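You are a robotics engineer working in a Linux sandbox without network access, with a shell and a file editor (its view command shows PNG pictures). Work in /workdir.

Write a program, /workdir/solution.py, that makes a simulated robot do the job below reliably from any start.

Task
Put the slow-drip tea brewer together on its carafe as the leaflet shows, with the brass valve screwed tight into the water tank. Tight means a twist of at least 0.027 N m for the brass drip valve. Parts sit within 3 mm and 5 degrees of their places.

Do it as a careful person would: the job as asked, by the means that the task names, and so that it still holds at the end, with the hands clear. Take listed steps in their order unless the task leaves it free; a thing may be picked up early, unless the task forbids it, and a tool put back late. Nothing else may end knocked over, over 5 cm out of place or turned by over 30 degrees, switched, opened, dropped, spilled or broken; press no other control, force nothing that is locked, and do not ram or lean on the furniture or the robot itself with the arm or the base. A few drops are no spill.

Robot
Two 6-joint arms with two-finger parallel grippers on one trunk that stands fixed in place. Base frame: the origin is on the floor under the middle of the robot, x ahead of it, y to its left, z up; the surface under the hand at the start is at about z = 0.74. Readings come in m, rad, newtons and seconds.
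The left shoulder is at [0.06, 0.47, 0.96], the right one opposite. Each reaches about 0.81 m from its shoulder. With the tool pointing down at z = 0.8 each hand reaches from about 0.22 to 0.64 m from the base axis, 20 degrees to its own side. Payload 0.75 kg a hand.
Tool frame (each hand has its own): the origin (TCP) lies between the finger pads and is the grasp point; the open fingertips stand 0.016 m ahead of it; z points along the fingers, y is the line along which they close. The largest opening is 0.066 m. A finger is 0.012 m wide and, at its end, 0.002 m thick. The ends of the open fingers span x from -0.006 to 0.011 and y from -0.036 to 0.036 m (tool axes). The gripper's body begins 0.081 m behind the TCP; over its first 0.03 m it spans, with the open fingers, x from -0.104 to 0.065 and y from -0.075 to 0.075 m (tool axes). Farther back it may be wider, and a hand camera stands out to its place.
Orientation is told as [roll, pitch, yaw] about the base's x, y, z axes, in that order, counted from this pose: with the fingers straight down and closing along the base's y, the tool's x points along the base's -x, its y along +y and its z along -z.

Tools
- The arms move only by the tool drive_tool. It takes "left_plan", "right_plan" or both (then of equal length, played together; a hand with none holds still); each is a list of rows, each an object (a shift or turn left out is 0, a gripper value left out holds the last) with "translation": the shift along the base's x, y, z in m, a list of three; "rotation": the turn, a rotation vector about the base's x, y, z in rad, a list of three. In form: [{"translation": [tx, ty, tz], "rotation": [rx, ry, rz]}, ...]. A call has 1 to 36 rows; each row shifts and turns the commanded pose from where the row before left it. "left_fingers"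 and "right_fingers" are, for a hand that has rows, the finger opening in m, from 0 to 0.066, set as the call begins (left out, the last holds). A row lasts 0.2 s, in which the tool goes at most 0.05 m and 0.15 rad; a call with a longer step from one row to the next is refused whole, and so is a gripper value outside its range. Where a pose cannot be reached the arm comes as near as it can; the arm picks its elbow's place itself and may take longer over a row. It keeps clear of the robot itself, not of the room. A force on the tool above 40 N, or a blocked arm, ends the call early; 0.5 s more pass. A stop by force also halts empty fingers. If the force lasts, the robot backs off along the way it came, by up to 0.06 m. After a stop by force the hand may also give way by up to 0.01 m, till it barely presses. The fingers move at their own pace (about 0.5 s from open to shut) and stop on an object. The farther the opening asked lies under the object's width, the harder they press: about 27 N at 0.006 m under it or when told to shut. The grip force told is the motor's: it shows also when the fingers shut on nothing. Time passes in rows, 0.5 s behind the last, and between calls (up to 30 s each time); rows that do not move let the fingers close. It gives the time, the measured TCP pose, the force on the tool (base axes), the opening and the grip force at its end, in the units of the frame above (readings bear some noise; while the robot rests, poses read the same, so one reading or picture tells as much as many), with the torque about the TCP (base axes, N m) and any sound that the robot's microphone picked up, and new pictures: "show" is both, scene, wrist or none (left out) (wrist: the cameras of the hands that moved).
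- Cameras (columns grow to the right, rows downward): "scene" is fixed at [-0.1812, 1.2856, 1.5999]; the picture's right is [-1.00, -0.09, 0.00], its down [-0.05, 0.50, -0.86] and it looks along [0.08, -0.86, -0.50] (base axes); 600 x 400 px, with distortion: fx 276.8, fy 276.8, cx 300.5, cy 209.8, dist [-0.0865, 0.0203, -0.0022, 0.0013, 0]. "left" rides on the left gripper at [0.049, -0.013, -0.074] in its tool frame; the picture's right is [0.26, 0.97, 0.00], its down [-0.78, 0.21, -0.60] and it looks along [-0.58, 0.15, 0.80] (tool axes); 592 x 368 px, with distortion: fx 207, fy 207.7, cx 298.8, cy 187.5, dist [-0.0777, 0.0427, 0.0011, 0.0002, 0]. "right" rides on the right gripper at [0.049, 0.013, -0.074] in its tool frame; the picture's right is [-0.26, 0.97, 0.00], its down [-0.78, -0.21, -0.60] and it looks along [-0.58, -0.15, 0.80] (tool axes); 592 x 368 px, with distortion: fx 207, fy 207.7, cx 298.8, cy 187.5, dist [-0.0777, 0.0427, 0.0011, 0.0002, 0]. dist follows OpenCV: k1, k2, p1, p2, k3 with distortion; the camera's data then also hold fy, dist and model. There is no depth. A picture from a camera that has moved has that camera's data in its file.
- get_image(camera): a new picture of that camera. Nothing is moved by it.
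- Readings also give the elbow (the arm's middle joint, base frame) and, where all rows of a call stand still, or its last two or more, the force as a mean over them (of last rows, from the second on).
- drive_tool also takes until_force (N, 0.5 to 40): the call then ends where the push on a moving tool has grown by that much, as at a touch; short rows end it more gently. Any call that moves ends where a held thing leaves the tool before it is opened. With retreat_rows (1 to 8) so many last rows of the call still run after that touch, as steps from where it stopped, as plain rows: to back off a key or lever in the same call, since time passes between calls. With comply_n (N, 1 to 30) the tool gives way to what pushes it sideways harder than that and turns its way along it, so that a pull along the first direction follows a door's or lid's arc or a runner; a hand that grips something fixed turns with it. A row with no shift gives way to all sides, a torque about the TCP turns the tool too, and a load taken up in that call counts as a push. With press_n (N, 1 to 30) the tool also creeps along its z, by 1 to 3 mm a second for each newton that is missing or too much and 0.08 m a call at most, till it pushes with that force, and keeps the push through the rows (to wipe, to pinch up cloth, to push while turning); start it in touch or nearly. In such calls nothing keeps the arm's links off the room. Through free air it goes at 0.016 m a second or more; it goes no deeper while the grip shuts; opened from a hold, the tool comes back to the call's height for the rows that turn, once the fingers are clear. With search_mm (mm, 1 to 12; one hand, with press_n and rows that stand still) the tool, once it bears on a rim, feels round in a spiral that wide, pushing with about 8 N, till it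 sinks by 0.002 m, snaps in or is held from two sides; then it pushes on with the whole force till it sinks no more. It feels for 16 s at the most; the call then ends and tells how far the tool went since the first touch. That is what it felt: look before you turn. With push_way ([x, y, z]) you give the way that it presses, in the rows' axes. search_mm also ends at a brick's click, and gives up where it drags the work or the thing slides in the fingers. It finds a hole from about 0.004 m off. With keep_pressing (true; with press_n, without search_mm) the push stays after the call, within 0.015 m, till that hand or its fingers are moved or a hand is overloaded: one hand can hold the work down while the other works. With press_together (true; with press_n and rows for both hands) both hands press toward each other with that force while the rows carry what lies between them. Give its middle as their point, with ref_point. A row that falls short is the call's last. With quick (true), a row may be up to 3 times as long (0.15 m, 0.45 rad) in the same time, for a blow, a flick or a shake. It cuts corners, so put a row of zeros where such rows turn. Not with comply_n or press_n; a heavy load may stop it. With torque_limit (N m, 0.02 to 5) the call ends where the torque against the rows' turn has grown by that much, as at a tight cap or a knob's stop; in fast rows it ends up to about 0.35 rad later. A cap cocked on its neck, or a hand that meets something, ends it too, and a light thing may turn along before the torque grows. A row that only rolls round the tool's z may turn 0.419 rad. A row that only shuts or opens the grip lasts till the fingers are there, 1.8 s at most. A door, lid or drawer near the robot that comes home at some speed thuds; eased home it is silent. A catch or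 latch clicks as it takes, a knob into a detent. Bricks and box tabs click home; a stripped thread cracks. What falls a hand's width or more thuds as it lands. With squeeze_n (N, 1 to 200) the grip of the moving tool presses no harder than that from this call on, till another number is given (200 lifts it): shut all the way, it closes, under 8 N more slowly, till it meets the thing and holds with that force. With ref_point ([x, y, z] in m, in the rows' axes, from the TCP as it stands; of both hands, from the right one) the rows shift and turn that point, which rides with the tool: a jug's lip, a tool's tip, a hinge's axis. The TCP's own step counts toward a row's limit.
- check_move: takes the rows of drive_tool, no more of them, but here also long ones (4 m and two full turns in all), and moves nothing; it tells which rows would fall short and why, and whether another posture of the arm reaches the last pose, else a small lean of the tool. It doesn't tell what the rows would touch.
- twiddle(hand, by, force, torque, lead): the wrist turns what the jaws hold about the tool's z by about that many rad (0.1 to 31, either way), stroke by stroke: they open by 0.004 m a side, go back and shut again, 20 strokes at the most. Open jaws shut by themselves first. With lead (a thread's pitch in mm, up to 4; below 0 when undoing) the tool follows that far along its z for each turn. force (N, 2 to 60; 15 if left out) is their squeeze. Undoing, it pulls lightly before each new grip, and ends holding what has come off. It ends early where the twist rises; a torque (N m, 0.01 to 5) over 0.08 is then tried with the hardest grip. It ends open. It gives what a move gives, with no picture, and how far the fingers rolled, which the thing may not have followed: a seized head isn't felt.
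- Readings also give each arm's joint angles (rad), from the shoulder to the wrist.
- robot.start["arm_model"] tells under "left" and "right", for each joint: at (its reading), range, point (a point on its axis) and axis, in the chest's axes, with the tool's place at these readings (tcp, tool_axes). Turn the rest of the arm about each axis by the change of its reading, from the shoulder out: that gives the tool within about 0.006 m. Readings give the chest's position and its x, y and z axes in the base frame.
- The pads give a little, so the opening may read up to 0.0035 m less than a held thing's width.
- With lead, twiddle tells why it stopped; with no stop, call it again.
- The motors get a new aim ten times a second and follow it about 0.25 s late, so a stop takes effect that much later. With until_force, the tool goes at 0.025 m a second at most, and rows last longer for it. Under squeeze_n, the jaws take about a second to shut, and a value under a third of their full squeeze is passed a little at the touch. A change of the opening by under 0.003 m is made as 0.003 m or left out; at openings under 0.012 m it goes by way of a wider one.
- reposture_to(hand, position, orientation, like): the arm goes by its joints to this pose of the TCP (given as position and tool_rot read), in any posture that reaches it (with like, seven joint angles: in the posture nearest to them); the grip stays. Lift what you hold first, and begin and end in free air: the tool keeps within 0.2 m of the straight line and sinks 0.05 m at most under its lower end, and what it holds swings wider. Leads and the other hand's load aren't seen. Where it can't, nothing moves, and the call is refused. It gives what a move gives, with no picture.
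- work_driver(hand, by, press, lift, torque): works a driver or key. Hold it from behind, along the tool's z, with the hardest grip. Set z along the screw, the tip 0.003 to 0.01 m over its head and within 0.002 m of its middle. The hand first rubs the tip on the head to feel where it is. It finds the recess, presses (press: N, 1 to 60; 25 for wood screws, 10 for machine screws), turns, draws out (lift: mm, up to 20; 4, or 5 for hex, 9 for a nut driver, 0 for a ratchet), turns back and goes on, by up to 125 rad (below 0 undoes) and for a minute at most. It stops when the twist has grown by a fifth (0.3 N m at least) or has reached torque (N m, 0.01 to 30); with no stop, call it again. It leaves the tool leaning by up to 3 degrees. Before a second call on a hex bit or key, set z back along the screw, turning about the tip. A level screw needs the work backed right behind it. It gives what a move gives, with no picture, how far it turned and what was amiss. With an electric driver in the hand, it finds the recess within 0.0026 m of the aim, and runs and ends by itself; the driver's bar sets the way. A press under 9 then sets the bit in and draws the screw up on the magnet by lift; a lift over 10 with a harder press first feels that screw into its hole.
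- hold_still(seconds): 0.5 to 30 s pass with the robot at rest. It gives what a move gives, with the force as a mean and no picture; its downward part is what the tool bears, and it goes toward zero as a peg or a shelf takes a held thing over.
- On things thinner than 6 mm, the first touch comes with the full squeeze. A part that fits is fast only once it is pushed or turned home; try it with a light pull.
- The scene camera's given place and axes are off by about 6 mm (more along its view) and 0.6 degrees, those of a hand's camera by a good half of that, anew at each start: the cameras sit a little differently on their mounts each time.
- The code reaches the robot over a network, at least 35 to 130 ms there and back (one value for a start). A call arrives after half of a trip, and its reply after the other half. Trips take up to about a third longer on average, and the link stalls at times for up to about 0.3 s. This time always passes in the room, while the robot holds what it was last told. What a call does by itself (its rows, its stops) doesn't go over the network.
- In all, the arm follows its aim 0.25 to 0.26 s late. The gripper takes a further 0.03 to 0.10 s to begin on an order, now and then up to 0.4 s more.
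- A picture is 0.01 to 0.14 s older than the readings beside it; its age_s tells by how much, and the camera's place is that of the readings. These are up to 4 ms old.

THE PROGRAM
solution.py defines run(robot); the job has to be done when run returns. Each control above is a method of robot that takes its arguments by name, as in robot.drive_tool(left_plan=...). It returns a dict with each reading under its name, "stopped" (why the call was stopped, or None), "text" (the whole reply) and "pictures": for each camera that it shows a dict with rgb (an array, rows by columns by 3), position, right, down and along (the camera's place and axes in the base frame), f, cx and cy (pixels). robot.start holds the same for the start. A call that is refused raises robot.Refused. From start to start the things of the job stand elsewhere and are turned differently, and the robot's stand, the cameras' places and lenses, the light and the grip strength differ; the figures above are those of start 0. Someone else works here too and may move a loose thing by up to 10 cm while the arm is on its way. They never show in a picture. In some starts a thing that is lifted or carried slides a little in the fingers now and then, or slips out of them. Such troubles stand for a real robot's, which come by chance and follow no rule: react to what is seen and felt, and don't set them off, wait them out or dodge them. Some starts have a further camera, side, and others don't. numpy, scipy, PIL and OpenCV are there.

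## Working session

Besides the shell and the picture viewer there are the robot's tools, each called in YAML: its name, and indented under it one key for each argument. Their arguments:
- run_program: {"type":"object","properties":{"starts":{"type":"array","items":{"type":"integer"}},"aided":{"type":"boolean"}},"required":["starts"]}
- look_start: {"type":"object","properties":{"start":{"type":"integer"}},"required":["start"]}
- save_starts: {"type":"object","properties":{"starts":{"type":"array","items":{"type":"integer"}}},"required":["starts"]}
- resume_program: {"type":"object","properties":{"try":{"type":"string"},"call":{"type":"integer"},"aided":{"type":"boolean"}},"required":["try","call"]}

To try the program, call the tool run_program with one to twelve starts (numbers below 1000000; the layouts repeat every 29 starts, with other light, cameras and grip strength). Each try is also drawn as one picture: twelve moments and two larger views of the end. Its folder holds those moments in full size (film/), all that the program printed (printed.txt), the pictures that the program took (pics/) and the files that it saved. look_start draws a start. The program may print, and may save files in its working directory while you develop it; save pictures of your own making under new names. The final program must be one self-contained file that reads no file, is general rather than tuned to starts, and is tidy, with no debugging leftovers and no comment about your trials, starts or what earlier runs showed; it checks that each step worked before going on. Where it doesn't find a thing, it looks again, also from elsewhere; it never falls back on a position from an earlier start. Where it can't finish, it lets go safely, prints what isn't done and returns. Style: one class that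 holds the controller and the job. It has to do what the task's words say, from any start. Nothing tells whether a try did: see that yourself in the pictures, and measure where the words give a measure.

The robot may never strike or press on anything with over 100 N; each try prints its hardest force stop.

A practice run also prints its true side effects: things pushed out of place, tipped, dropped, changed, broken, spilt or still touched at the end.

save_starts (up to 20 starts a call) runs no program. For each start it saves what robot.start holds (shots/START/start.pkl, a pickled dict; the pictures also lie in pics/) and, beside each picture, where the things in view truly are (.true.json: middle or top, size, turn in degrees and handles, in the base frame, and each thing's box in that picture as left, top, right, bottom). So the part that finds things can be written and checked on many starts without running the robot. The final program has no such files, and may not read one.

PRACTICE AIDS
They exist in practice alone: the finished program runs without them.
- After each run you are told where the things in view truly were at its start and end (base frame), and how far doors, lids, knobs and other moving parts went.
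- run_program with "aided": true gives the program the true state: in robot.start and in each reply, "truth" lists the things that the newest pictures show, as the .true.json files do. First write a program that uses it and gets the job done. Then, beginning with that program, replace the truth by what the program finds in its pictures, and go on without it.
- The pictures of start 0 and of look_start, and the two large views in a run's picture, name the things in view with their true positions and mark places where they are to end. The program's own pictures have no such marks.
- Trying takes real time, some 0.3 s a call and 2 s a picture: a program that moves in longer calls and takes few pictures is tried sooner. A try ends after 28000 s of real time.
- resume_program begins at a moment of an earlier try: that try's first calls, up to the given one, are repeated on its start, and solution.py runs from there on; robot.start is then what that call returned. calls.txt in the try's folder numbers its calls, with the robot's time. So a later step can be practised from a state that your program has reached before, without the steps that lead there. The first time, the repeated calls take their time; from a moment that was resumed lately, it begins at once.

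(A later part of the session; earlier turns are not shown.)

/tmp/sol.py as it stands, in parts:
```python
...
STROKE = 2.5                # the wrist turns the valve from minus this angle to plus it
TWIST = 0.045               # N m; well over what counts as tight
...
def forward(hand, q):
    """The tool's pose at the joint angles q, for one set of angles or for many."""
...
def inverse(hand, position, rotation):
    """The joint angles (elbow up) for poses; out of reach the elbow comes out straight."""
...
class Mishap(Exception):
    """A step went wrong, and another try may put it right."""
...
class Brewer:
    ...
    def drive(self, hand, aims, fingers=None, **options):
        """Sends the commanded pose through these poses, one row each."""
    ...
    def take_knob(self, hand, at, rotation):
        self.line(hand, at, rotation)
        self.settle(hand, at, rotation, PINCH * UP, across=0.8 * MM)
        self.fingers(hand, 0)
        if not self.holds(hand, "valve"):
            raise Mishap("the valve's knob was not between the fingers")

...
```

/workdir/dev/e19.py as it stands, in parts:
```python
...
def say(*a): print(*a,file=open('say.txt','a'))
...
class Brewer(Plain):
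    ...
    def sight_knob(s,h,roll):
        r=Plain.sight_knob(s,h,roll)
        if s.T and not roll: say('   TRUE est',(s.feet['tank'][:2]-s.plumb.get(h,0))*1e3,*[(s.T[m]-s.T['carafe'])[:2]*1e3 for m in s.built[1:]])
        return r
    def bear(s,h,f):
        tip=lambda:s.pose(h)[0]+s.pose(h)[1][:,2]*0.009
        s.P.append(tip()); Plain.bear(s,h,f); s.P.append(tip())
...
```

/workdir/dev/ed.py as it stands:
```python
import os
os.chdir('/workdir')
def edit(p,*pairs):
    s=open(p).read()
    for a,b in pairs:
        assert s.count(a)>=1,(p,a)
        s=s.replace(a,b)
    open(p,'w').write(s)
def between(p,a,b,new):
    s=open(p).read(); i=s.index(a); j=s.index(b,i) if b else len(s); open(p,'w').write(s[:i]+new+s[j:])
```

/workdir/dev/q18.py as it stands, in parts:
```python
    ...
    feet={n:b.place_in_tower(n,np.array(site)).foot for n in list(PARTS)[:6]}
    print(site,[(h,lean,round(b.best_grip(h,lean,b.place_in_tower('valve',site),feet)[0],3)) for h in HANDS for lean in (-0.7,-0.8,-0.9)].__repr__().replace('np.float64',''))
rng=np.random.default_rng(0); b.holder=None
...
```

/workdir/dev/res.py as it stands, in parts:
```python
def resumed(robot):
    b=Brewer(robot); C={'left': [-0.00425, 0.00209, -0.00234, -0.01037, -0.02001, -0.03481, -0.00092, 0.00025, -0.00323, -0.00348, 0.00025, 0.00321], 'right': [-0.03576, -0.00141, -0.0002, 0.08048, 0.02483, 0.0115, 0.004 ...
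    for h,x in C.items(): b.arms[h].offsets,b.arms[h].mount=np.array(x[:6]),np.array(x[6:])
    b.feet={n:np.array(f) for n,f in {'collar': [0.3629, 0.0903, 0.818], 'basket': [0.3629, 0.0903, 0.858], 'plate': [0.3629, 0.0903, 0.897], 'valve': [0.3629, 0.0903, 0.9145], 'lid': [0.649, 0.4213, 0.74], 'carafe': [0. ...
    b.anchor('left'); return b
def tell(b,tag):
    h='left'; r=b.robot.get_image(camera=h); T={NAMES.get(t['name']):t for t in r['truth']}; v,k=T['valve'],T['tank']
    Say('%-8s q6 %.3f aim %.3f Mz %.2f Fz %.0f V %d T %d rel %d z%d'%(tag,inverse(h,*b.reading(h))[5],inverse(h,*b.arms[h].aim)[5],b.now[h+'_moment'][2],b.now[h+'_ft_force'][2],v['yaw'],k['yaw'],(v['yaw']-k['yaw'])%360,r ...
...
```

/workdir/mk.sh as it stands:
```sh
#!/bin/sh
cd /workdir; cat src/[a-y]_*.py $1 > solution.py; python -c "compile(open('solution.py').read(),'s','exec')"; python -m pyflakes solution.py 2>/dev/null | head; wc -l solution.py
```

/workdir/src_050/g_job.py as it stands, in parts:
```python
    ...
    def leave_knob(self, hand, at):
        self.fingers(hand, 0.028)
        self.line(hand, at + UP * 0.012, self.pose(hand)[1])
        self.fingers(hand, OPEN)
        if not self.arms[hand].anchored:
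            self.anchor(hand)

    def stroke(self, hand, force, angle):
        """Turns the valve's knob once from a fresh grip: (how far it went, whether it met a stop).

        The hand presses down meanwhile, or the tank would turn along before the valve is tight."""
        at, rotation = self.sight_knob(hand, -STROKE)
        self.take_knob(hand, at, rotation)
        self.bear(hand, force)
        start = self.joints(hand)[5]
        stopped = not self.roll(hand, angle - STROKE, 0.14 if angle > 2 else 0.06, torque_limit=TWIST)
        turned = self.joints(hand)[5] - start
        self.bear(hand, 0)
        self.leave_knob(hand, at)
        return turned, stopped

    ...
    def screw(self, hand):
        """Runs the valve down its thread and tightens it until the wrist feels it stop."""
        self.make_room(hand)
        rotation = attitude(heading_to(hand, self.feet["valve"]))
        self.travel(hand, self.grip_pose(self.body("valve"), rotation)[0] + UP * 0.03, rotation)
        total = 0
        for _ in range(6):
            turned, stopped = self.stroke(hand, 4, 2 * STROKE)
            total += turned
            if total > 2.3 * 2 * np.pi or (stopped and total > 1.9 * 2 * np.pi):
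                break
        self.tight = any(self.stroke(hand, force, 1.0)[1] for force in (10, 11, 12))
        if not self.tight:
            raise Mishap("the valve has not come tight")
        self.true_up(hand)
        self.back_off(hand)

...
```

```bash
cd /workdir; cat src/a_head.py src/b_move.py
```

```text
"""Stacks the slow-drip tea brewer on its carafe and screws the valve in.

Lengths are in metres and angles in radians, except in the tables marked mm.
A pose is a pair (position, rotation matrix) in the base frame.
"""
from collections import Counter
from types import SimpleNamespace

import cv2
import numpy as np
from numpy.linalg import norm
from scipy.optimize import least_squares, linear_sum_assignment
from scipy.spatial.transform import Rotation

MM = 0.001
UP = np.array([0.0, 0.0, 1.0])
TABLE = 0.74

# The arms.
HANDS = ("left", "right")
SHOULDER = {"left": np.array([0.06, 0.47, 0.96]), "right": np.array([0.06, -0.47, 0.96])}
UPPER_ARM, ELBOW_OFFSET, FOREARM, WRIST = 0.3, 0.0595, 0.3, 0.1998
FINGERS_DOWN = np.diag([-1.0, 1.0, -1.0])
OPEN = 0.066
FRICTION_BAND = np.array([2.7, 19, 7.7, 2.1, 3.3, 2.3]) * 1e-3     # how far each joint trails its aim
STIFFNESS = np.array([200, 280])                            # of shoulder and elbow, N m / rad

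# Outline of a finger near its tip (mm, tool frame, y from the inner face).
FINGER_EDGES = (((-2.1, 0.1, 13.2), (-17.2, 4.3, -27.7), 24),
                ((6.3, 0.0, 15.4), (1.2, -0.1, 15.2), 5),
                ((13.7, 13.7, -11.6), (8.8, 2.9, 13.2), 20))
FINGER_HULL = ((-1.1, 0, 15.3), (8.2, 0, 15.4), (8.2, 1.7, 15.4), (-24, 6, -46), (-20, 6, -75),
               (17.4, 21.7, -30), (26, 6, -46), (26, 30, -46), (24, 32, -68))
# Points on the hand for keeping it clear (mm, tool frame, one side; fingers from the inner face).
FINGER_POINTS = ((-1, 2, 15), (8, 2, 15), (-7, 9, 0), (11, 9, 0), (-13, 15, -15), (14, 15, -15),
                 (-18, 22, -30), (17, 22, -30), (-24, 30, -46), (28, 30, -46), (28, 4, -46),
                 (-24, 42, -65), (28, 42, -65))
BODY_POINTS = ((-45, 75, -81), (0, 75, -81), (35, 75, -81), (-45, 75, -111), (35, 75, -111),
               (-60, 45, -81), (-104, 35, -81), (-104, 0, -81), (-70, 0, -81), (-104, 35, -130),
               (45, 45, -81), (65, 32, -74), (65, 0, -74), (65, 32, -115), (65, 0, -115),
               (40, 30, -150), (40, 30, -190), (0, 45, -150), (0, 45, -190), (-40, 30, -170))
MOUNT_DOUBT = np.array([0.004, 0.004, 0.006, 0.005, 0.005, 0.005])

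# The hand cameras: place (mm) and turn (degrees about x, y, z) in the tool frame.
CAMERA = {"left": ((48.5, -13, -74), (-36.66, 0, 75.15)),
          "right": ((48.5, 13, -74), (-36.66, 0, 104.85))}
PINCH = np.array([3, 0, 9]) * MM      # the middle of the pads near the fingertips

# The parts in the leaflet's order (mm from the foot): the radius that is gripped, the
# height of the grip, the whole height, and how far the foot sinks into the part below.
PARTS = {"carafe": (26.5, 85, 88, 0), "collar": (29, 20, 26, 10), "chamber": (28, 44, 58, 12),
         "basket": (28, 42, 46, 32), "plate": (28, 17.5, 21, 7), "tank": (28, 56, 70, 10),
         "valve": (8, 93, 104, 0), "lid": (29, 16, 19, 7)}
# How the parts look (mm). Walls are (radius, bottom, top), circles (radius, height, the half
# that shows). Two weights follow: for any edge there, and for the tint's rise outward across it.
NEAR, WHOLE, FAR = 1, 0, -1
GLASS = ("carafe", "chamber", "tank")
PALE, GREY, RED, YELLOW = (0.5, -0.8, 0.5), (0.5, -1, 0.5), (1, -0.7, -0.3), (0.5, 0.5, -1)
TINTS = {"plate": RED, "lid": RED, "valve": YELLOW}
WALLS = {
    "carafe": ((27.6, 77, 88, 0.4, -0.4), (44.7, 8, 45, 0.5, 0)),
    "collar": ((28.9, 11, 25.3, 0.8, 0),),
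    "chamber": ((27.9, 12.5, 58, 0.6, 0), (15, 0, 13.5, 0, 0)),
    "basket": ((28, 32, 46, 0.6, -0.3), (22.7, 1, 33, 0.3, 0)),
    "plate": ((28, 7, 21, 0.5, -0.7),),
    "tank": ((28.2, 10.5, 70, 0.6, 0), (19, 0, 11.5, 0, 0)),
    "valve": ((8, 85, 103, 0.6, -0.6), (2.5, 15, 84, 0.2, -0.5), (8, 11, 13, 0.4, -0.6)),
    "lid": ((29, 7, 18.5, 0.6, -0.6),)}
CIRCLES = {
    "carafe": ((27.6, 88, WHOLE, 0.5, -0.6), (24.4, 87.7, WHOLE, 0.6, 0.6), (41.4, 4.3, FAR, 0.5, -0.5),
               (43.5, -0.5, NEAR, 0.5, -0.3)),
    "collar": ((28.9, 25.3, WHOLE, 1, 0), (28.7, 10.7, NEAR, 0.7, 0.2), (19.2, 26, WHOLE, 0.3, 0.1),
               (17.3, 24.3, WHOLE, 0.6, 0.4), (17.3, 0.5, FAR, 0.7, 0)),
    "chamber": ((27.7, 57.8, WHOLE, 0.5, -0.5), (25, 56.9, WHOLE, 0.5, 0.6), (25.1, 16.1, FAR, 0.5, -0.6),
                (11.9, 15.7, WHOLE, 0.5, 0.6), (28.1, 12.6, NEAR, 0.6, -0.4)),
    "basket": ((28, 46, WHOLE, 0.6, -0.5), (23.6, 45, WHOLE, 0.7, 0.5), (28, 31.8, NEAR, 0.7, 0)),
    "plate": ((28, 21.1, FAR, 0.6, -0.6), (28, 21.2, NEAR, 0.7, -0.3), (27.9, 6.4, NEAR, 0.4, -0.7),
              (23.4, 21.1, WHOLE, 0.5, -0.2), (21.9, 19.3, WHOLE, 0.5, -0.5), (21.7, 4.3, FAR, 0.5, 0.4)),
    "tank": ((28, 70.1, WHOLE, 0.5, -0.5), (25.2, 69.3, WHOLE, 0.5, 0.5), (28.6, 49.9, WHOLE, 0.8, 0),
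             (28.5, 53.9, WHOLE, 0.8, 0), (25.5, 13.1, FAR, 0.5, -0.5), (8.6, 13.5, WHOLE, 0.6, 0.5),
             (28.3, 10.1, NEAR, 0.6, -0.4)),
    "valve": ((6.6, 103.7, FAR, 0.5, -0.8), (6.5, 104.6, NEAR, 0.4, -0.2), (7.2, 84, NEAR, 0.4, -0.6),
              (8, 11.3, WHOLE, 0.4, -0.7)),
    "lid": ((29, 18.2, FAR, 0.6, -0.6), (29, 18.6, NEAR, 0.7, -0.3), (28.9, 7.2, NEAR, 0.5, -0.6),
            (9.6, 19.1, WHOLE, 1, 0), (9.1, 3.6, FAR, 0.4, 0.3))}
STRIPE = 52         # the height of the tank's blue stripe (mm)
# Colours against the table's (log red / green, log blue / green, log green): mean and spread.
COLOURS = {"table": ((0, 0, -0.3), (0.04, 0.035, 1)), "glass": ((0.09, 0.07, 0.05), (0.04, 0.035, 0.4)),
           "black": ((0.15, 0.1, -0.9), (0.05, 0.05, 0.55)), "flowers": ((0.17, 0.4, -0.8), (0.08, 0.18, 0.7)),
           "copper": ((0.6, -0.35, -0.3), (0.2, 0.2, 0.6)), "bamboo": ((0.25, -0.2, 0.1), (0.14, 0.15, 0.45)),
           "brass": ((0.3, -0.6, -0.3), (0.15, 0.25, 0.7)), "steel": ((0.15, 0.09, 0), (0.04, 0.04, 0.45))}
# What shows of each part from above: a ring of one colour (inner and outer radius, height; mm).
PATCHES = {"carafe": ("glass", 0, 39, 4), "collar": ("black", 17, 28, 22), "chamber": ("glass", 12, 26, 14),
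           "basket": ("flowers", 0, 19, 36), "plate": ("copper", 0, 26, 16), "tank": ("glass", 10, 26, 12),
           "valve": ("bamboo", 9, 26, 10), "lid": ("bamboo", 11, 27, 18)}
# The same for parts that can topple, with the patch's distance from the foot, and the
# ways in which they then rest: the tilt, and the foot's height above the table (mm).
TOPPLED_PATCHES = {"chamber": ("glass", 0, 24, 30, 32), "basket": ("steel", 0, 21, 27, 26),
                   "tank": ("glass", 0, 26, 32, 36), "valve": ("brass", 0, 6, 9, 93)}
RESTS = {"chamber": ((0.75, 10.5), (1.57, 28)), "basket": ((1.41, 22.4),),
         "tank": ((0.84, 14), (1.57, 28)), "valve": ((1.57, 8),)}
# The least match that counts as seeing a part.
LEAST_MATCH = {"carafe": 0.42, "collar": 0.55, "chamber": 0.42, "basket": 0.55, "plate": 0.55, "tank": 0.42,
               "valve": 0.6, "lid": 0.7}
LEAST_TOPPLED_MATCH = 0.42
# Where the left hand looks first (the right one mirrors it): x, y, z, lean and swerve.
SURVEY = ((0.3, 0.3, 1.02, -0.3, -1), (0.33, 0.28, 1.0, -0.3, 0), (0.38, 0.2, 0.97, -0.3, 0.5),
          (0.32, 0.12, 1.0, -0.25, 0), (0.33, -0.02, 0.97, 0.15, 0.3), (0.4, 0.12, 0.95, 0.3, -0.5),
          (0.48, 0.1, 0.97, 0.15, 0), (0.54, 0.3, 1.02, -0.1, 1), (0.52, 0.28, 0.99, -0.1, 0),
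          (0.47, 0.4, 0.97, 0, -0.6))
PARKING = {"left": np.array([0.3, 0.55, 1.08]), "right": np.array([0.3, -0.55, 1.08])}
FIVE_WAYS = [0, 1, 2, 0, 1]         # a round part shifts along three axes and turns about two
CELL = 0.005
GROUND = np.stack(np.meshgrid(np.arange(0.12, 0.9, CELL), np.arange(-0.6, 0.7, CELL), [0], indexing="ij"), -1)[:, :, 0]
VALVE_SEAT = 174.5          # the valve's foot where its thread takes hold (mm)
# How far above its seat a part clears the tower, and where it first could touch it (mm).
RISE = {"collar": 28, "chamber": 30, "basket": 48, "plate": 25, "tank": 28, "valve": 78, "lid": 58}
ENTRY = {"collar": 10, "chamber": 12, "basket": 32, "plate": 7, "tank": 10, "valve": 8, "lid": 45}
CARAFE_BELLY = 0.045
CARAFE_SWEEP = 0.078        # the carafe's radius with its handle, whichever way that points
STANDOFF = 0.05             # how far the hand stands back along its fingers to look at a part
STROKE = 2.5                # the wrist turns the valve from minus this angle to plus it
TWIST = 0.045               # N m; well over what counts as tight
LEANS = (0, 0.15, 0.3, 0.42, 0.54, 0.64, 0.74)
TOPPLED_LEANS = np.round(np.arange(-2.1, 2.2, 0.1), 1)
JOINT_RANGE = np.array([[-2, -1.2, 0.55, -1.2, 0.25, -2.7], [2, 1.2, 2.6, 1.2, 2.1, 2.7]])


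def turn(vector):
    return Rotation.from_rotvec(vector).as_matrix()


def turn_between(a, b):
    return Rotation.from_matrix(b @ a.T).as_rotvec()


def about(axis, angle):
    i, j = (axis + 1) % 3, (axis + 2) % 3
    matrix = np.zeros(np.shape(angle) + (3, 3))
    matrix[..., axis, axis] = 1
    matrix[..., i, i] = matrix[..., j, j] = np.cos(angle)
    matrix[..., j, i], matrix[..., i, j] = np.sin(angle), -np.sin(angle)
    return matrix


def about_y(angle):
    return about(1, angle)


def about_z(angle):
    return about(2, angle)


def unit(vectors):
    return vectors / (norm(vectors, axis=-1, keepdims=True) + 1e-12)


def attitude(heading, lean=0.0, roll=0.0):
    """The tool's rotation with the fingers leaning from straight down toward a heading."""
    return about_z(heading) @ about_y(-lean) @ FINGERS_DOWN @ about_z(roll)


def heading_to(hand, point):
    x, y = point[:2] - SHOULDER[hand][:2]
    return np.arctan2(y, x)


def forward(hand, q):
    """The tool's pose at the joint angles q, for one set of angles or for many."""
    upper = about_z(q[..., 0]) @ about_y(q[..., 1])
    fore = upper @ about_y(q[..., 2])
    tool = fore @ about_z(q[..., 3]) @ about_y(q[..., 4]) @ about_z(q[..., 5])
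    wrist = SHOULDER[hand] + upper @ [ELBOW_OFFSET, 0, UPPER_ARM] + FOREARM * fore[..., 2]
    return wrist + WRIST * tool[..., 2], tool


def inverse(hand, position, rotation):
    """The joint angles (elbow up) for poses; out of reach the elbow comes out straight."""
    upper, offset = np.hypot(UPPER_ARM, ELBOW_OFFSET), np.arctan2(ELBOW_OFFSET, UPPER_ARM)
    x, y, z = np.moveaxis(position - WRIST * rotation[..., 2] - SHOULDER[hand], -1, 0)
    cosine = (x * x + y * y + z * z - upper ** 2 - FOREARM ** 2) / (2 * upper * FOREARM)
    bend = np.arccos(np.clip(cosine, -1, 1))
    waist = np.arctan2(y, x)
    lift = np.arctan2(np.hypot(x, y), z) - offset
    lift = lift - np.arctan2(FOREARM * np.sin(bend), upper + FOREARM * np.cos(bend))
    m = about_y(-lift - bend - offset) @ about_z(-waist) @ rotation
    return np.stack([waist, lift, bend + offset, np.arctan2(m[..., 1, 2], m[..., 0, 2]),
                     np.arccos(np.clip(m[..., 2, 2], -1, 1)), np.arctan2(m[..., 2, 1], -m[..., 2, 0])], -1)


def project(view, points):
    """Pixels of points in a view; what the camera cannot see lands outside the picture."""
    local = (points - view.position) @ view.axes
    depth = np.maximum(local[..., 2], 0.002)
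    x, y = local[..., 0] / depth, local[..., 1] / depth
    k1, k2, p1, p2, k3 = view.dist
    r2 = np.minimum(x * x + y * y, 3.2)
    scale = 1 + r2 * (k1 + r2 * (k2 + r2 * k3))
    u = x * scale + 2 * p1 * x * y + p2 * (r2 + 2 * x * x)
    v = y * scale + p1 * (r2 + 2 * y * y) + 2 * p2 * x * y
    return np.stack([u, v], -1) * view.focal + view.centre


def project_edges(view, points, tangents):
    """Pixels of points on edges, and the edges' normals in the picture."""
    pixels = project(view, points)
    along = unit(project(view, points + 1e-4 * tangents) - pixels)
    return pixels, along[..., ::-1] * [-1, 1]


def sample(image, pixels):
    """The image's values between its pixels, and zero outside it."""
    flat = pixels.reshape(-1, 2).astype(np.float32)
    count = len(flat)
    flat = np.vstack([flat, np.zeros((1024 - count % 1024, 2), np.float32)]).reshape(-1, 1024, 2)
    values = cv2.remap(image, flat, None, cv2.INTER_LINEAR)
    return values.reshape(flat.size // 2, -1)[:count].reshape(pixels.shape[:-1] + image.shape[2:])


def lattice(*axes):
    return np.stack(np.meshgrid(*axes, indexing="ij"), -1).reshape(-1, len(axes))


def circle(centre, radius, count=16):
    angles = np.arange(count) * 2 * np.pi / count
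    return centre + radius * np.c_[np.cos(angles), np.sin(angles), 0 * angles]


def posed(name, foot, axis=UP):
    return SimpleNamespace(name=name, foot=foot, axis=axis)


def swivel(axis, onto):
    """The least rotation that takes one direction onto another."""
    return turn(unit(np.cross(axis, onto)) * np.arccos(np.clip(axis @ onto, -1, 1)))


def slanted(yaw, tilt):
    """The axis of a part that has toppled toward yaw."""
    return about_z(yaw) @ about_y(tilt) @ UP


def on_tower(body):
    return body.foot[2] > TABLE + 0.05


def rise(body):
    """How far a part is lifted before it goes sideways."""
    return RISE[body.name] * MM if on_tower(body) else 0.03


def opening(body):
    """How wide the fingers are as they come for a part; a fallen valve may lie close to its holder."""
    return 0.03 if body.name == "valve" and body.axis[2] < 1 else OPEN


class Mishap(Exception):
    """A step went wrong, and another try may put it right."""


class Trouble(Exception):
    """The job cannot go on."""


class Brewer:
    """The controller of both arms and the job."""

    def __init__(self, robot):
        self.robot = robot
        self.now = robot.start
        self.arms = {hand: self.new_arm(hand) for hand in HANDS}
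        self.feet = {}              # where each part stands, as far as is known
        self.toppled = {}           # the axes of those that do not stand upright
        self.missing = set(PARTS)   # the parts that have to be looked for
        self.built = []             # the parts that are in the tower
        self.tight = False
        self.drift = np.zeros(2)    # how far the tower's top is off the carafe's axis
        self.plumb = {}             # where each hand finds that axis
        self.tries = Counter()      # how often each grip has been used
        self.berth = CARAFE_SWEEP   # how far the hands keep from the carafe's axis
        self.site = self.holder = self.margins = self.outlooks = None

    def new_arm(self, hand):
        return SimpleNamespace(
            aim=self.reading(hand),             # the commanded pose
            offsets=np.zeros(6),                # true joint angles less the read ones
            mount=np.zeros(6),                  # shift and turn of the camera on the hand
            trail=np.zeros((6, 2)),             # per joint: sag and friction beyond the usual
            doubt=np.array([np.diag([0.003, 0.15 * band]) ** 2 for band in FRICTION_BAND]),
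            way=np.zeros(6),                    # the way that each joint last went
            load=None, lean=0,                  # the held part in the tool frame, and its grip
            anchored=False)

    # ------------------------------------------------------------------ moving

    def reading(self, hand):
        rotation = Rotation.from_euler("xyz", self.now[hand + "_tool_rot"]).as_matrix()
        return np.array(self.now[hand + "_position"]), rotation @ FINGERS_DOWN

    def joints(self, hand):
        return inverse(hand, *self.reading(hand)) + self.arms[hand].offsets

    def pose(self, hand):
        return forward(hand, self.joints(hand))

    def gap(self, hand):
        return self.now[hand + "_finger_gap"]

    def drive(self, hand, aims, fingers=None, **options):
        """Sends the commanded pose through these poses, one row each."""
        arm, rows = self.arms[hand], []
        position, rotation = arm.aim
        for next_position, next_rotation in aims:
            shift, spin = next_position - position, turn_between(rotation, next_rotation)
            parts = int(max(norm(shift) / 0.048, norm(spin) / 0.145)) + 1
            shift, spin = np.round(shift / parts, 4), np.round(spin / parts, 3)
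            rows += [{"translation": list(shift), "rotation": list(spin)}] * parts
            position, rotation = position + parts * shift, turn(parts * spin) @ rotation
        arm.aim = position, rotation
        if fingers is not None:
            options[hand + "_fingers"] = fingers
        for first in range(0, len(rows), 36):
            self.now = self.robot.drive_tool(**{hand + "_plan": rows[first:first + 36]}, **options)
            if self.now["stopped"] or any("out of reach" in key for key in self.now):
                for side, each in self.arms.items():
                    each.aim, each.way, each.anchored = self.reading(side), np.zeros(6), False
                return False
        return True

    def trail(self, hand, q):
        """How far the joints' aims must lead them at q: (sag, friction band)."""
        reach = ELBOW_OFFSET * np.cos(q[1]) + UPPER_ARM * np.sin(q[1]) + FOREARM * np.sin(q[1] + q[2])
        sag = np.array([0, 2 - 56 * reach, -7, 0, -5.3 * np.sin(q[1] + q[2] + q[4]), 0]) * 1e-3
        band = FRICTION_BAND * [1, 0.4 + 1.5 * reach, 1, 1, 1, 1]
        return np.array([sag, band]) + self.arms[hand].trail.T

    def anchor(self, hand):
        """Makes the commanded pose known by giving it outright; only in free air."""
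        arm, q = self.arms[hand], inverse(hand, *self.reading(hand))
        position, rotation = forward(hand, q + self.trail(hand, q)[0])
        position = np.round(position, 4)
        angles = np.round(Rotation.from_matrix(rotation @ FINGERS_DOWN).as_euler("xyz"), 3)
        self.now = self.robot.reposture_to(hand=hand, position=list(position), orientation=list(angles),
                                           like=list(self.now[hand + "_joint angles"]))
        arm.aim = position, Rotation.from_euler("xyz", angles).as_matrix() @ FINGERS_DOWN
        arm.way, arm.anchored = np.zeros(6), True

    def follow(self, hand, path, learn=True, **options):
        """Leads the joints along a path, aiming ahead of each by its sag and friction."""
        arm, aims = self.arms[hand], []
        start = last = self.joints(hand)
        run = np.zeros(6)
        for q in path:
            sag, band = self.trail(hand, q)
            way = np.where(abs(q - last) > 0.001, np.sign(q - last), arm.way)
            if (abs(way - arm.way) * band).max() > 0.012 and not aims:
                aims.append(last + sag + (arm.way + 0.75 * (way - arm.way)) * band)
            run = np.where(way == arm.way, run, 0) + abs(q - last)
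            aims.append(q + sag + way * band)
            arm.way, last = way, q
        done = self.drive(hand, [forward(hand, q - arm.offsets) for q in aims], **options)
        if done and learn:
            self.learn_trail(arm, last - self.joints(hand), run, norm((last - start)[:3]))
        return done

    def learn_trail(self, arm, missed, run, travel):
        """One Kalman step per joint on its sag and its friction band."""
        for j in np.flatnonzero(run > 0.001):
            arm.doubt[j] += np.diag([0.0005 + 0.004 * min(travel, 1), 0.0002]) ** 2
            weights = np.array([1.0, arm.way[j]])
            gain = arm.doubt[j] @ weights / (weights @ arm.doubt[j] @ weights + 0.0035 ** 2)
            arm.trail[j] += gain * np.clip(missed[j], -0.008, 0.008)
            arm.doubt[j] -= np.outer(gain, weights @ arm.doubt[j])

    def line(self, hand, position, rotation, step=0.015, **options):
        """Moves the tool straight to a pose."""
        start, axes = self.pose(hand)
        spin = turn_between(axes, rotation)
        count = int(max(norm(position - start) / step, norm(spin) / 0.1)) + 1
        path = [inverse(hand, start + t * (position - start), turn(t * spin) @ axes)
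                for t in np.arange(1, count + 1) / count]
        return self.follow(hand, path, **options)

    def swing(self, hand, position, rotation):
        """Moves to a pose with all joints turning evenly."""
        start, end = self.joints(hand), inverse(hand, position, rotation)
        count = int(max(abs(end - start)[:3].max() / 0.07, abs(end - start).max() / 0.12)) + 1
        return self.follow(hand, np.linspace(start, end, count + 1)[1:])

    def settle(self, hand, position, rotation, point=np.zeros(3), across=0.9 * MM, height=2.5 * MM):
        """Corrects until a point that rides with the tool is where the pose would put it."""
        for _ in range(5):
            at, axes = self.pose(hand)
            miss = at + axes @ point - position - rotation @ point
            if norm(miss[:2]) < across and abs(miss[2]) < height:
                return
            self.line(hand, position + UP * miss[2] * (abs(miss[2]) < height), rotation)

    def fingers(self, hand, opening):
        self.drive(hand, [self.arms[hand].aim] * 3, fingers=opening)
        return self.gap(hand)

    def bear(self, hand, force):
        """Makes the soft arm press straight down with about this force, or not at all."""
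        arm, q = self.arms[hand], inverse(hand, *self.reading(hand))
        sag, band = self.trail(hand, q)
        levers = (forward(hand, q)[0][2] - forward(hand, q + 1e-4 * np.eye(6))[0][:, 2]) / 1e-4
        aim = q + sag
        aim[1:3] += force * levers[1:3] / STIFFNESS + [band[1] * (force > 0), 0]
        arm.way = np.zeros(6)
        self.drive(hand, zip(*forward(hand, np.linspace(inverse(hand, *arm.aim), aim, 3)[1:])))

    def roll(self, hand, angle, step, **options):
        """Turns the last joint alone to this angle."""
        start = inverse(hand, *self.arms[hand].aim)
        path = np.linspace(start, np.r_[start[:5], angle], int(abs(angle - start[5]) / step) + 2)
        return self.drive(hand, zip(*forward(hand, path[1:])), **options)
```

```bash
cd /workdir; cat dev/e19.py dev/x20.py dev/q25.py dev/mkres.py; cat dev/res.py | cut -c1-300
```

```text
# ---- development harness
import pickle,sys
np.set_printoptions(suppress=True,precision=1,linewidth=200)
NAMES={'glass carafe':'carafe','black collar':'collar','short glass chamber':'chamber','steel flower basket':'basket','copper shower plate':'plate','blue-striped water tank':'tank','bamboo lid':'lid','brass drip valve':'valve','bamboo valve holder':'holder'}
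def truthpos(r):
    o={}
    for t in r.get('truth',[]):
        if t['name'] in NAMES:
            n=NAMES[t['name']]; o[n]=np.array([t['centre'][0],t['centre'][1],t['foot_top_z'][0]])
            if n=='carafe': a=np.radians(t['yaw']); o[n]-=0.0165*np.array([np.cos(a),np.sin(a),0])
    return o
def say(*a): print(*a,file=open('say.txt','a'))
class Tap:
    def __init__(s,r): s.r=r; s.start=r.start; s.Refused=r.Refused; s.n=0
    def __getattr__(s,k):
        def f(**a):
            s.n+=1; s.last=getattr(s.r,k)(**a)
            odd=[str(v)[8:60] if kk=='stopped' else kk+' '+str(v) for kk,v in s.last.items() if 'reach' in kk or 'heard' in kk or (kk=='stopped' and v)]
            if odd: (say if 'torque' in odd[0] else print)('  call',s.n,k,odd)
            return s.last
        return f
Plain=Brewer
class Brewer(Plain):
    def __init__(s,r): Plain.__init__(s,Tap(r)); s.log=[]; s.raw={}; s.T={}; global B; B=s
    def look(s,h):
        f=sys._getframe(1); l=s.arms[h].load; n=f.f_locals.get('name',l.name if l else 'valve')
        tag={'take_aim':'aside','has_slid':'near','put':'back','sight_knob':'knob','seems_in':'down','brings_tank':'pull'}.get(f.f_code.co_name,f.f_code.co_name)
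        if tag=='knob': n='valve'
        if tag!='survey': tag+=' '+str(n)
        v=Plain.look(s,h); r=s.robot.last; v.truth=truthpos(r); v.raw={NAMES.get(t['name']):t for t in r.get('truth',[])}; s.raw.update(v.raw); s.T.update(v.truth)
        s.log.append((tag,h,r,{k:x for k,x in s.now.items() if k not in('pictures','text','truth')},dict(call=s.robot.n,feet=dict(s.feet),built=list(s.built),load=l and SimpleNamespace(**vars(l)))))
        if tag!='survey': say(s.robot.n,'#%d'%(len(s.log)-1),tag,h,round(np.arccos(-v.tool[1][2,2]),2),s.gap(h),*[(m,t['centre'],t['foot_top_z'][0],t['tilt'],t['yaw']) for m,t in v.raw.items() if m==n or (s.built and m==s.top() and tag[:4] not in('pick','shut'))])
        return v
    def fit(s,v,body,*a):
        r=Plain.fit(s,v,body,*a); who=sys._getframe(1).f_code.co_name
        if who[:6]=='locate' and sys._getframe(2).f_code.co_name!='spot_toppled': say('      ',who,body.name,r and ('%.2f'%r.score,(r.foot-v.truth.get(body.name,0))*1e3,'tilt %.1f'%np.degrees(np.arccos(r.axis[2]))))
        return r
    def sight(s,v,n):
        r=Plain.sight(s,v,n); say('       sight',*[('%.2f'%x.score,x.foot*1e3,x.axis) for x in r]); return r
    def stroke(s,h,force,angle):
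        s.P=[]; r=Plain.stroke(s,h,force,angle); u=unit(s.site-SHOULDER[h][:2]); M=np.array([[*u,0],[-u[1],u[0],0],UP])*1e3
        say('      stroke',force,r,'moves',*[M@(p-s.P[0]) for p in s.P[1:]]); return r
    def sight_knob(s,h,roll):
        r=Plain.sight_knob(s,h,roll)
        if s.T and not roll: say('   TRUE est',(s.feet['tank'][:2]-s.plumb.get(h,0))*1e3,*[(s.T[m]-s.T['carafe'])[:2]*1e3 for m in s.built[1:]])
        return r
    def bear(s,h,f):
        tip=lambda:s.pose(h)[0]+s.pose(h)[1][:,2]*0.009
        s.P.append(tip()); Plain.bear(s,h,f); s.P.append(tip())
    def carry(s,p):
        say('PLAN',p.goal.name,p.hand,p.lean,'%.3f'%p.merit,'from',s.body(p.goal.name).foot*1e3,s.body(p.goal.name).axis,'to',p.goal.foot*1e3,p.goal.axis); Plain.carry(s,p)
    def put(s,p):
        n=p.goal.name; Plain.put(s,p)
        if s.T and on_tower(p.goal): say('   OFF',n,'est',s.drift*1e3,*[(s.T[m]-s.T['carafe'])[:2]*1e3 for m in s.built[1:]+[n]])
_said=set()
def print(*a,**k):
    import builtins
    if k or str(a) not in _said: builtins.print(*a,**k)
    _said.add(str(a))
_run=run
def run(robot):
    try:
        _run(robot)
        if B.T: B.robot.get_image(camera='scene'); T=truthpos(B.robot.last); print('aims',sum(l[0][:5]=='aside' for l in B.log),'off',*[((T[n]-T['carafe'])[:2]*1e3).round() for n in list(PARTS)[1:] if n in T and 'carafe' in T])
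    finally: pickle.dump((B.log,{h:np.r_[a.offsets,a.mount] for h,a in B.arms.items()},robot.start),open('log.pkl','wb'))
def run(robot):
    b=resumed(robot); h='left'; b.P=[]
    for i in range(2):
        at,R=b.sight_knob(h,-STROKE); b.take_knob(h,at,R); tell(b,'shut'); b.bear(h,10); tell(b,'press')
        b.roll(h,1-STROKE,0.06,torque_limit=TWIST); tell(b,'stop'); b.bear(h,0); tell(b,'ease'); b.leave_knob(h,at); tell(b,'open')
    at,R=b.sight_knob(h,-STROKE); b.take_knob(h,at,R); b.bear(h,14); tell(b,'press')
    for d in [0.015]*7+[0.1]+[-0.015]*10+[-0.05,-0.1,0.05,0.05]+[0.02]*8:
        q=inverse(h,*b.arms[h].aim); q[5]+=d; b.drive(h,[forward(h,q)]*4); tell(b,'%.3f'%d)
from h import *
for run in ['043_start25','040_start18','047_start110','047_start28','047_start100']:
    log=pickle.load(open(f'/workdir/runs/{run}/log.pkl','rb'))[0]; o=[]; on=False
    for t,c,r,l,*x in log:
        T={NAMES.get(q['name']):q for q in r.get('truth',[])}
        on|=t.startswith('back valve') and T.get('valve',{}).get('centre',[0,0,0])[2]>0.9
        if on and 'valve' in T and 'tank' in T:
            v,k=T['valve'],T['tank']; o.append('%s %d-%d=%d t%d/%d %d'%(t[:4],v['yaw'],k['yaw'],(v['yaw']-k['yaw'])%360,v['tilt'],k['tilt'],round(v['centre'][2]*1e3)-900))
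    print(run,' | '.join(o))
print(T['valve'])
import pickle,sys,numpy as np
run,k=sys.argv[1],int(sys.argv[2]); log,C,_=pickle.load(open(f'/workdir/runs/{run}/log.pkl','rb')); m=log[k][4]
print(f'''
def resumed(robot):
    b=Brewer(robot); C={ {h:x.round(5).tolist() for h,x in C.items()} }
    for h,x in C.items(): b.arms[h].offsets,b.arms[h].mount=np.array(x[:6]),np.array(x[6:])
    b.feet={{n:np.array(f) for n,f in { {n:f.round(4).tolist() for n,f in m['feet'].items()} }.items()}}; b.built={m['built']}; b.missing=set(); b.site=b.feet['tank'][:2]
    b.anchor('left'); return b
def tell(b,tag):
    h='left'; r=b.robot.get_image(camera=h); T={{NAMES.get(t['name']):t for t in r['truth']}}; v,k=T['valve'],T['tank']
    Say('%-8s q6 %.3f aim %.3f Mz %.2f Fz %.0f V %d T %d rel %d z%d'%(tag,inverse(h,*b.reading(h))[5],inverse(h,*b.arms[h].aim)[5],b.now[h+'_moment'][2],b.now[h+'_ft_force'][2],v['yaw'],k['yaw'],(v['yaw']-k['yaw'])%360,round(v['centre'][2]*1e3)-900))
def Say(*a): print(*a,end='\\n')
''')

def resumed(robot):
    b=Brewer(robot); C={'left': [-0.00425, 0.00209, -0.00234, -0.01037, -0.02001, -0.03481, -0.00092, 0.00025, -0.00323, -0.00348, 0.00025, 0.00321], 'right': [-0.03576, -0.00141, -0.0002, 0.08048, 0.02483, 0.0115, 0.00406, 0.00255, 0.00407, -0.00027, 0.00067, -0.00321]}
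    for h,x in C.items(): b.arms[h].offsets,b.arms[h].mount=np.array(x[:6]),np.array(x[6:])
    b.feet={n:np.array(f) for n,f in {'collar': [0.3629, 0.0903, 0.818], 'basket': [0.3629, 0.0903, 0.858], 'plate': [0.3629, 0.0903, 0.897], 'valve': [0.3629, 0.0903, 0.9145], 'lid': [0.649, 0.4213, 0.74], 'carafe': [0.3629, 0.0903, 0.74], 'chamber': [0.3629, 0.0903, 0.832], 'tank': [0.3629, 0.0903
    b.anchor('left'); return b
def tell(b,tag):
    h='left'; r=b.robot.get_image(camera=h); T={NAMES.get(t['name']):t for t in r['truth']}; v,k=T['valve'],T['tank']
    Say('%-8s q6 %.3f aim %.3f Mz %.2f Fz %.0f V %d T %d rel %d z%d'%(tag,inverse(h,*b.reading(h))[5],inverse(h,*b.arms[h].aim)[5],b.now[h+'_moment'][2],b.now[h+'_ft_force'][2],v['yaw'],k['yaw'],(v['yaw']-k['yaw'])%360,round(v['centre'][2]*1e3)-900))
def Say(*a): print(*a,end='\n')
```

```bash
cd /workdir/dev; timeout 500 python q25.py | cut -c1-700; cd ..; for d in runs/047_*; do echo $d $(grep -h "stroke" $d/say.txt | sed -E 's/ moves.*//; s/np.float64//; s/ +stroke//; s/([0-9]\.[0-9]{2})[0-9]+/\1/' | tr '\n' ';'); done; ls runs/047_start110
```

```text
043_start25 back -30-59=271 t0/0 66 | knob -30-59=271 t0/0 66 | knob 45-58=347 t0/0 65 | knob 120-58=62 t0/0 64 | knob -34-56=270 t0/0 63 | knob -34-53=273 t0/0 64 | pick -34-53=273 t0/0 64 | pick -34-53=273 t0/0 64 | asid -34-53=273 t0/0 64 | near -34-53=273 t0/0 64 | back -34-53=273 t0/0 64
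040_start18 back 141-28=113 t0/0 66 | knob 141-28=113 t0/0 66 | knob -146-27=187 t0/0 65 | knob -71-27=262 t0/0 64 | knob 134-18=116 t0/0 64 | pick 132-18=114 t0/0 63 | pick 132-18=114 t0/0 63 | asid 132-18=114 t0/0 63 | near 132-18=114 t0/0 63 | back 132-18=114 t0/0 63
047_start110 back -77-78=205 t0/0 66 | knob -77-78=205 t0/0 66 | knob -12-77=271 t0/0 65 | knob 60-77=343 t0/0 64 | knob -90-63=207 t0/0 63 | knob -91-64=205 t0/0 63 | knob -90-64=206 t0/0 63 | knob -90-64=206 t0/0 63 | knob -91-63=206 t0/0 63 | pick -91-63=206 t0/0 63 | pick -91-63=206 t0/0 63 | asid -91-63=206 t0/0 63 | near -91-63=206 t0/0 63 | back -91-63=206 t0/0 63
047_start28 back -155-167=38 t0/0 66 | knob -155-167=38 t0/0 66 | knob -81-166=113 t0/0 65 | knob -6-165=189 t0/0 64 | knob -169-152=39 t0/0 64 | knob -170-152=38 t0/0 63 | knob -169-152=39 t0/0 63 | knob -169-152=39 t0/0 63 | knob -170-152=38 t0/0 63 | pick -170-152=38 t0/0 63 | pick -170-152=38 t0/0 63 | asid -170-152=38 t0/0 63 | near -170-152=38 t0/0 63 | back -170-152=38 t0/0 63
047_start100 back -151--148=357 t0/0 66 | knob -151--148=357 t0/0 66 | knob -78--148=70 t0/0 65 | knob -7--137=130 t0/0 64 | knob -142--139=357 t0/0 63 | knob -141--139=358 t0/0 63 | pick -141--139=358 t0/0 63 | sear -141--139=358 t0/0 63 | sear -141--139=358 t0/0 63 | pick -141--139=358 t0/0 63 | pick -141--139=358 t0/0 63 | asid -141--139=358 t0/0 63 | near -141--139=358 t0/0 63 | back -141--139=358 t0/0 63
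{'name': 'brass drip valve', 'centre': [0.273, 0.088, 0.963], 'size': [0.016, 0.016, 0.104], 'yaw': -141.0, 'tilt': 0, 'foot_top_z': [0.911, 1.015]}
runs/047_start100 4 ((5.02), False); 4 ((5.02), False); 4 ((2.37), True); 10 ((0.02), True);
runs/047_start110 4 ((5.04), False); 4 ((5.04), False); 4 ((2.70), True); 10 ((0.10), True);
runs/047_start114 4 ((4.96), False); 4 ((4.96), False); 4 ((2.71), True); 10 ((0.03), True);
runs/047_start120 4 ((4.98), False); 4 ((4.97), False); 4 ((2.72), True); 10 ((0.02), True);
runs/047_start127 4 ((4.94), False); 4 ((4.94), False); 4 ((3.07), True); 10 ((0.12), True);
runs/047_start142 4 ((4.96), False); 4 ((4.96), False); 4 ((2.86), True); 10 ((0.14), True);
runs/047_start143 4 ((4.96), False); 4 ((4.96), False); 4 ((2.73), True); 10 ((0.12), True);
runs/047_start150 4 ((5.04), False); 4 ((5.05), False); 4 ((2.76), True); 10 ((0.15), True);
runs/047_start157 4 ((5.00), False); 4 ((5.01), False); 4 ((5.00), False); 10 ((0.17), True);
runs/047_start28 4 ((4.99), False); 4 ((4.99), False); 4 ((2.83), True); 10 ((0.06), True);
calls.txt
film
film.png
log.pkl
pics
printed.txt
say.txt
solution.py
```

```bash
cd /workdir; cat > dev/x21.py <<'E'
def run(robot):
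    b=resumed(robot); h='left'; b.P=[]
    def step(d,tag=''):
        q=inverse(h,*b.arms[h].aim); q[5]+=d; b.drive(h,[forward(h,q)]*4); tell(b,'%s%.2f'%(tag,d))
    at,R=b.sight_knob(h,0)
    for d in [0.1]*3+[-0.1]*3: step(d,'air')
    b.take_knob(h,at,R); b.bear(h,8); tell(b,'press')
    for d in [-0.1]*8+[-0.2]*6+[0.2]*6+[0.1]*12: step(d)
E
./mk.sh "dev/e19.py dev/res.py dev/x21.py"; grep -h stroke runs/047_*/say.txt | sed -E 's/np.float64//; s/([0-9]\.[0-9]{2})[0-9]+/\1/' | grep "stroke 10"
```

```text
1626 solution.py
      stroke 10 ((0.02), True) moves [ 0.2  0.4 -0.1] [ 0.2  0.4 -0.5] [0.8 0.  2.6]
      stroke 10 ((0.10), True) moves [ 0.6  0.2 -0.3] [ 0.5  0.4 -1.5] [1.1 0.3 2.2]
      stroke 10 ((0.03), True) moves [-0.   0.3  0.1] [0.2 0.1 0. ] [-0.1 -0.   0.7]
      stroke 10 ((0.02), True) moves [ 0.   0.5 -0.5] [-0.2  0.6 -0.4] [0.6 0.8 1.6]
      stroke 10 ((0.12), True) moves [ 0.3 -0.3 -0.7] [ 0.3 -0.3 -1.5] [ 1.3 -0.6 -1.4]
      stroke 10 ((0.14), True) moves [ 0.2 -0.  -0.1] [ 0.2  0.1 -0.8] [ 0.2  0.2 -0.6]
      stroke 10 ((0.12), True) moves [-0.1  0.2 -0.6] [ 0.1  0.2 -3.2] [ 0.7  0.1 -3.1]
      stroke 10 ((0.15), True) moves [ 0.2  0.4 -0.2] [ 0.4  0.6 -2.1] [ 0.5  0.2 -1.9]
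      stroke 10 ((0.17), True) moves [ 0.1 -0.2 -0.3] [ 0.3 -0.3 -1.5] [ 0.1  0.1 -0.9]
      stroke 10 ((0.06), True) moves [ 0.   0.  -0.1] [-0.   0.  -0.4] [ 0.4 -0.  -0.2]
```

resume_program:
  try: "043_start25"
  call: 425
  aided: true

```text
start 25: the program ran to its end; ended at 792 s after 84 calls; force stops 0; side effects: db valve is still touched; picture: runs/053_start25/film.png
truly, at the start (base frame, m): glass carafe middle [0.567, 0.05, 0.784], turned 145.0 degrees; black collar middle [0.359, 0.016, 0.753], turned 169.0 degrees; short glass chamber middle [0.368, 0.178, 0.769], turned -160.0 degrees; steel flower basket middle [0.533, 0.267, 0.763], turned -24.0 degrees; copper shower plate middle [0.439, -0.178, 0.75], turned 37.0 degrees; blue-striped water tank middle [0.669, -0.116, 0.775], turned 40.0 degrees; bamboo lid middle [0.646, 0.426, 0.749], turned -38.0 degrees; brass drip valve middle [0.563, 0.41, 0.803], turned -90.0 degrees; bamboo valve holder middle [0.563, 0.41, 0.751], turned -90.0 degrees
truly, at the end (base frame, m): glass carafe middle [0.356, 0.108, 0.784], turned 108.0 degrees; black collar middle [0.362, 0.093, 0.831], turned -131.0 degrees; short glass chamber middle [0.362, 0.093, 0.861], turned -168.0 degrees; steel flower basket middle [0.362, 0.092, 0.881], turned -53.0 degrees; copper shower plate middle [0.362, 0.091, 0.907], turned 104.0 degrees; blue-striped water tank middle [0.362, 0.091, 0.943], turned 34.0 degrees; bamboo lid middle [0.646, 0.426, 0.749], turned -38.0 degrees; brass drip valve middle [0.362, 0.091, 0.963], turned -55.0 degrees
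0.10  q6 0.230 aim 0.238 Mz 0.02 Fz -2 V -34 T 56 rel 270 z63
air0.10  q6 0.331 aim 0.338 Mz 0.02 Fz -5 V -34 T 56 rel 270 z63
air-0.10 q6 0.243 aim 0.238 Mz 0.03 Fz -7 V -34 T 56 rel 270 z63
air-0.10 q6 0.144 aim 0.138 Mz 0.00 Fz 1 V -34 T 56 rel 270 z63
air-0.10 q6 0.038 aim 0.037 Mz -0.01 Fz -2 V -34 T 56 rel 270 z63
press    q6 0.037 aim 0.038 Mz 0.00 Fz 6 V -34 T 56 rel 270 z63
-0.10    q6 -0.053 aim -0.062 Mz -0.09 Fz 15 V -29 T 56 rel 275 z63
-0.10    q6 -0.150 aim -0.162 Mz -0.08 Fz 15 V -23 T 56 rel 281 z63
-0.10    q6 -0.259 aim -0.262 Mz -0.07 Fz 19 V -17 T 56 rel 287 z64
-0.10    q6 -0.352 aim -0.362 Mz -0.02 Fz 13 V -12 T 56 rel 292 z64
-0.10    q6 -0.452 aim -0.462 Mz -0.04 Fz 16 V -6 T 56 rel 298 z64
-0.10    q6 -0.560 aim -0.562 Mz -0.01 Fz 17 V 0 T 56 rel 304 z64
-0.10    q6 -0.654 aim -0.662 Mz -0.04 Fz 17 V 6 T 56 rel 310 z64
-0.10    q6 -0.760 aim -0.762 Mz -0.09 Fz 16 V 12 T 56 rel 316 z64
-0.20    q6 -0.955 aim -0.962 Mz -0.05 Fz 12 V 23 T 56 rel 327 z64
-0.20    q6 -1.156 aim -1.162 Mz -0.02 Fz 19 V 34 T 56 rel 338 z64
-0.20    q6 -1.357 aim -1.362 Mz -0.06 Fz 16 V 46 T 56 rel 350 z64
-0.20    q6 -1.557 aim -1.562 Mz 0.03 Fz 16 V 57 T 56 rel 1 z64
-0.20    q6 -1.752 aim -1.762 Mz -0.04 Fz 16 V 68 T 56 rel 12 z64
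-0.20    q6 -1.958 aim -1.962 Mz -0.04 Fz 16 V 80 T 56 rel 24 z64
0.20     q6 -1.762 aim -1.762 Mz 0.06 Fz 14 V 69 T 56 rel 13 z64
0.20     q6 -1.567 aim -1.562 Mz 0.00 Fz 7 V 58 T 56 rel 2 z64
0.20     q6 -1.367 aim -1.362 Mz 0.06 Fz 18 V 46 T 56 rel 350 z64
0.20     q6 -1.165 aim -1.162 Mz 0.03 Fz 6 V 35 T 56 rel 339 z64
0.20     q6 -0.971 aim -0.962 Mz 0.05 Fz 13 V 23 T 56 rel 327 z64
0.20     q6 -0.769 aim -0.762 Mz 0.02 Fz 20 V 12 T 56 rel 316 z64
0.10     q6 -0.665 aim -0.662 Mz 0.01 Fz 19 V 6 T 56 rel 310 z64
0.10     q6 -0.565 aim -0.562 Mz 0.05 Fz 11 V 0 T 56 rel 304 z64
0.10     q6 -0.468 aim -0.462 Mz 0.03 Fz 11 V -6 T 56 rel 298 z64
0.10     q6 -0.369 aim -0.362 Mz 0.03 Fz 12 V -11 T 56 rel 293 z64
0.10     q6 -0.272 aim -0.262 Mz 0.04 Fz 12 V -17 T 56 rel 287 z64
0.10     q6 -0.171 aim -0.162 Mz 0.08 Fz 23 V -23 T 56 rel 281 z63
0.10     q6 -0.069 aim -0.062 Mz 0.10 Fz 12 V -29 T 56 rel 275 z63
0.10     q6 0.028 aim 0.037 Mz 0.10 Fz 22 V -34 T 55 rel 271 z63
0.10     q6 0.129 aim 0.137 Mz 0.10 Fz 12 V -39 T 50 rel 271 z63
0.10     q6 0.228 aim 0.237 Mz 0.08 Fz 8 V -44 T 45 rel 271 z63
0.10     q6 0.326 aim 0.337 Mz 0.13 Fz 12 V -50 T 40 rel 270 z63
0.10     q6 0.426 aim 0.437 Mz 0.12 Fz 12 V -55 T 34 rel 271 z63
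```

```bash
cd /workdir; python - <<'E'
import sys; sys.path.insert(0,'dev')
from ed import edit
edit('src/g_job.py',
("def stroke(self, hand, force, angle):","def stroke(self, hand, force, angle, **limit):"),
("0.14 if angle > 2 else 0.06, torque_limit=TWIST)","0.14 if angle > 2 else 0.06, **limit)"),
("self.stroke(hand, 4, 2 * STROKE)","self.stroke(hand, 4, 2 * STROKE, torque_limit=TWIST)"),
("""        self.tight = any(self.stroke(hand, force, 1.0)[1] for force in (10, 11, 12))
        if not self.tight:
            raise Mishap("the valve has not come tight")
""","""        if not any(self.stroke(hand, force, 1.0, torque_limit=TWIST)[1] for force in (10, 11, 12)):
            raise Mishap("the valve has not come tight")
        # A stop throws the wrist back a little, so the last stroke goes on till the tank turns along.
        self.stroke(hand, 8, 0.5)
        self.tight = True
"""))
edit('dev/e19.py',("def stroke(s,h,force,angle):","def stroke(s,h,force,angle,**k):"),("Plain.stroke(s,h,force,angle)","Plain.stroke(s,h,force,angle,**k)"),
("say('      stroke',force,r,","say('      stroke',force,r,'Mz',s.Mz,"),
("    def bear(s,h,f):\n","    def bear(s,h,f):\n        s.Mz=(s.now[h+'_moment'][2],s.now[h+'_ft_force'][2])\n"))
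E
cat > dev/x22.py <<'E'
def run(robot):
    b=resumed(robot); h='left'; b.P=[]
    def step(d,tag=''):
        q=inverse(h,*b.arms[h].aim); q[5]+=d; b.drive(h,[forward(h,q)]*4); tell(b,'%s%.2f'%(tag,d))
    at,R=b.sight_knob(h,-1)
    b.take_knob(h,at,R)
    for f in 4,8,14,20,26:
        b.bear(h,f); tell(b,'press%d'%f)
        for d in [0.12]*3: step(d)
    b.bear(h,0); b.leave_knob(h,at); tell(b,'left')
E
./mk.sh "dev/e19.py dev/res.py dev/x22.py"
```

```text
1631 solution.py
```

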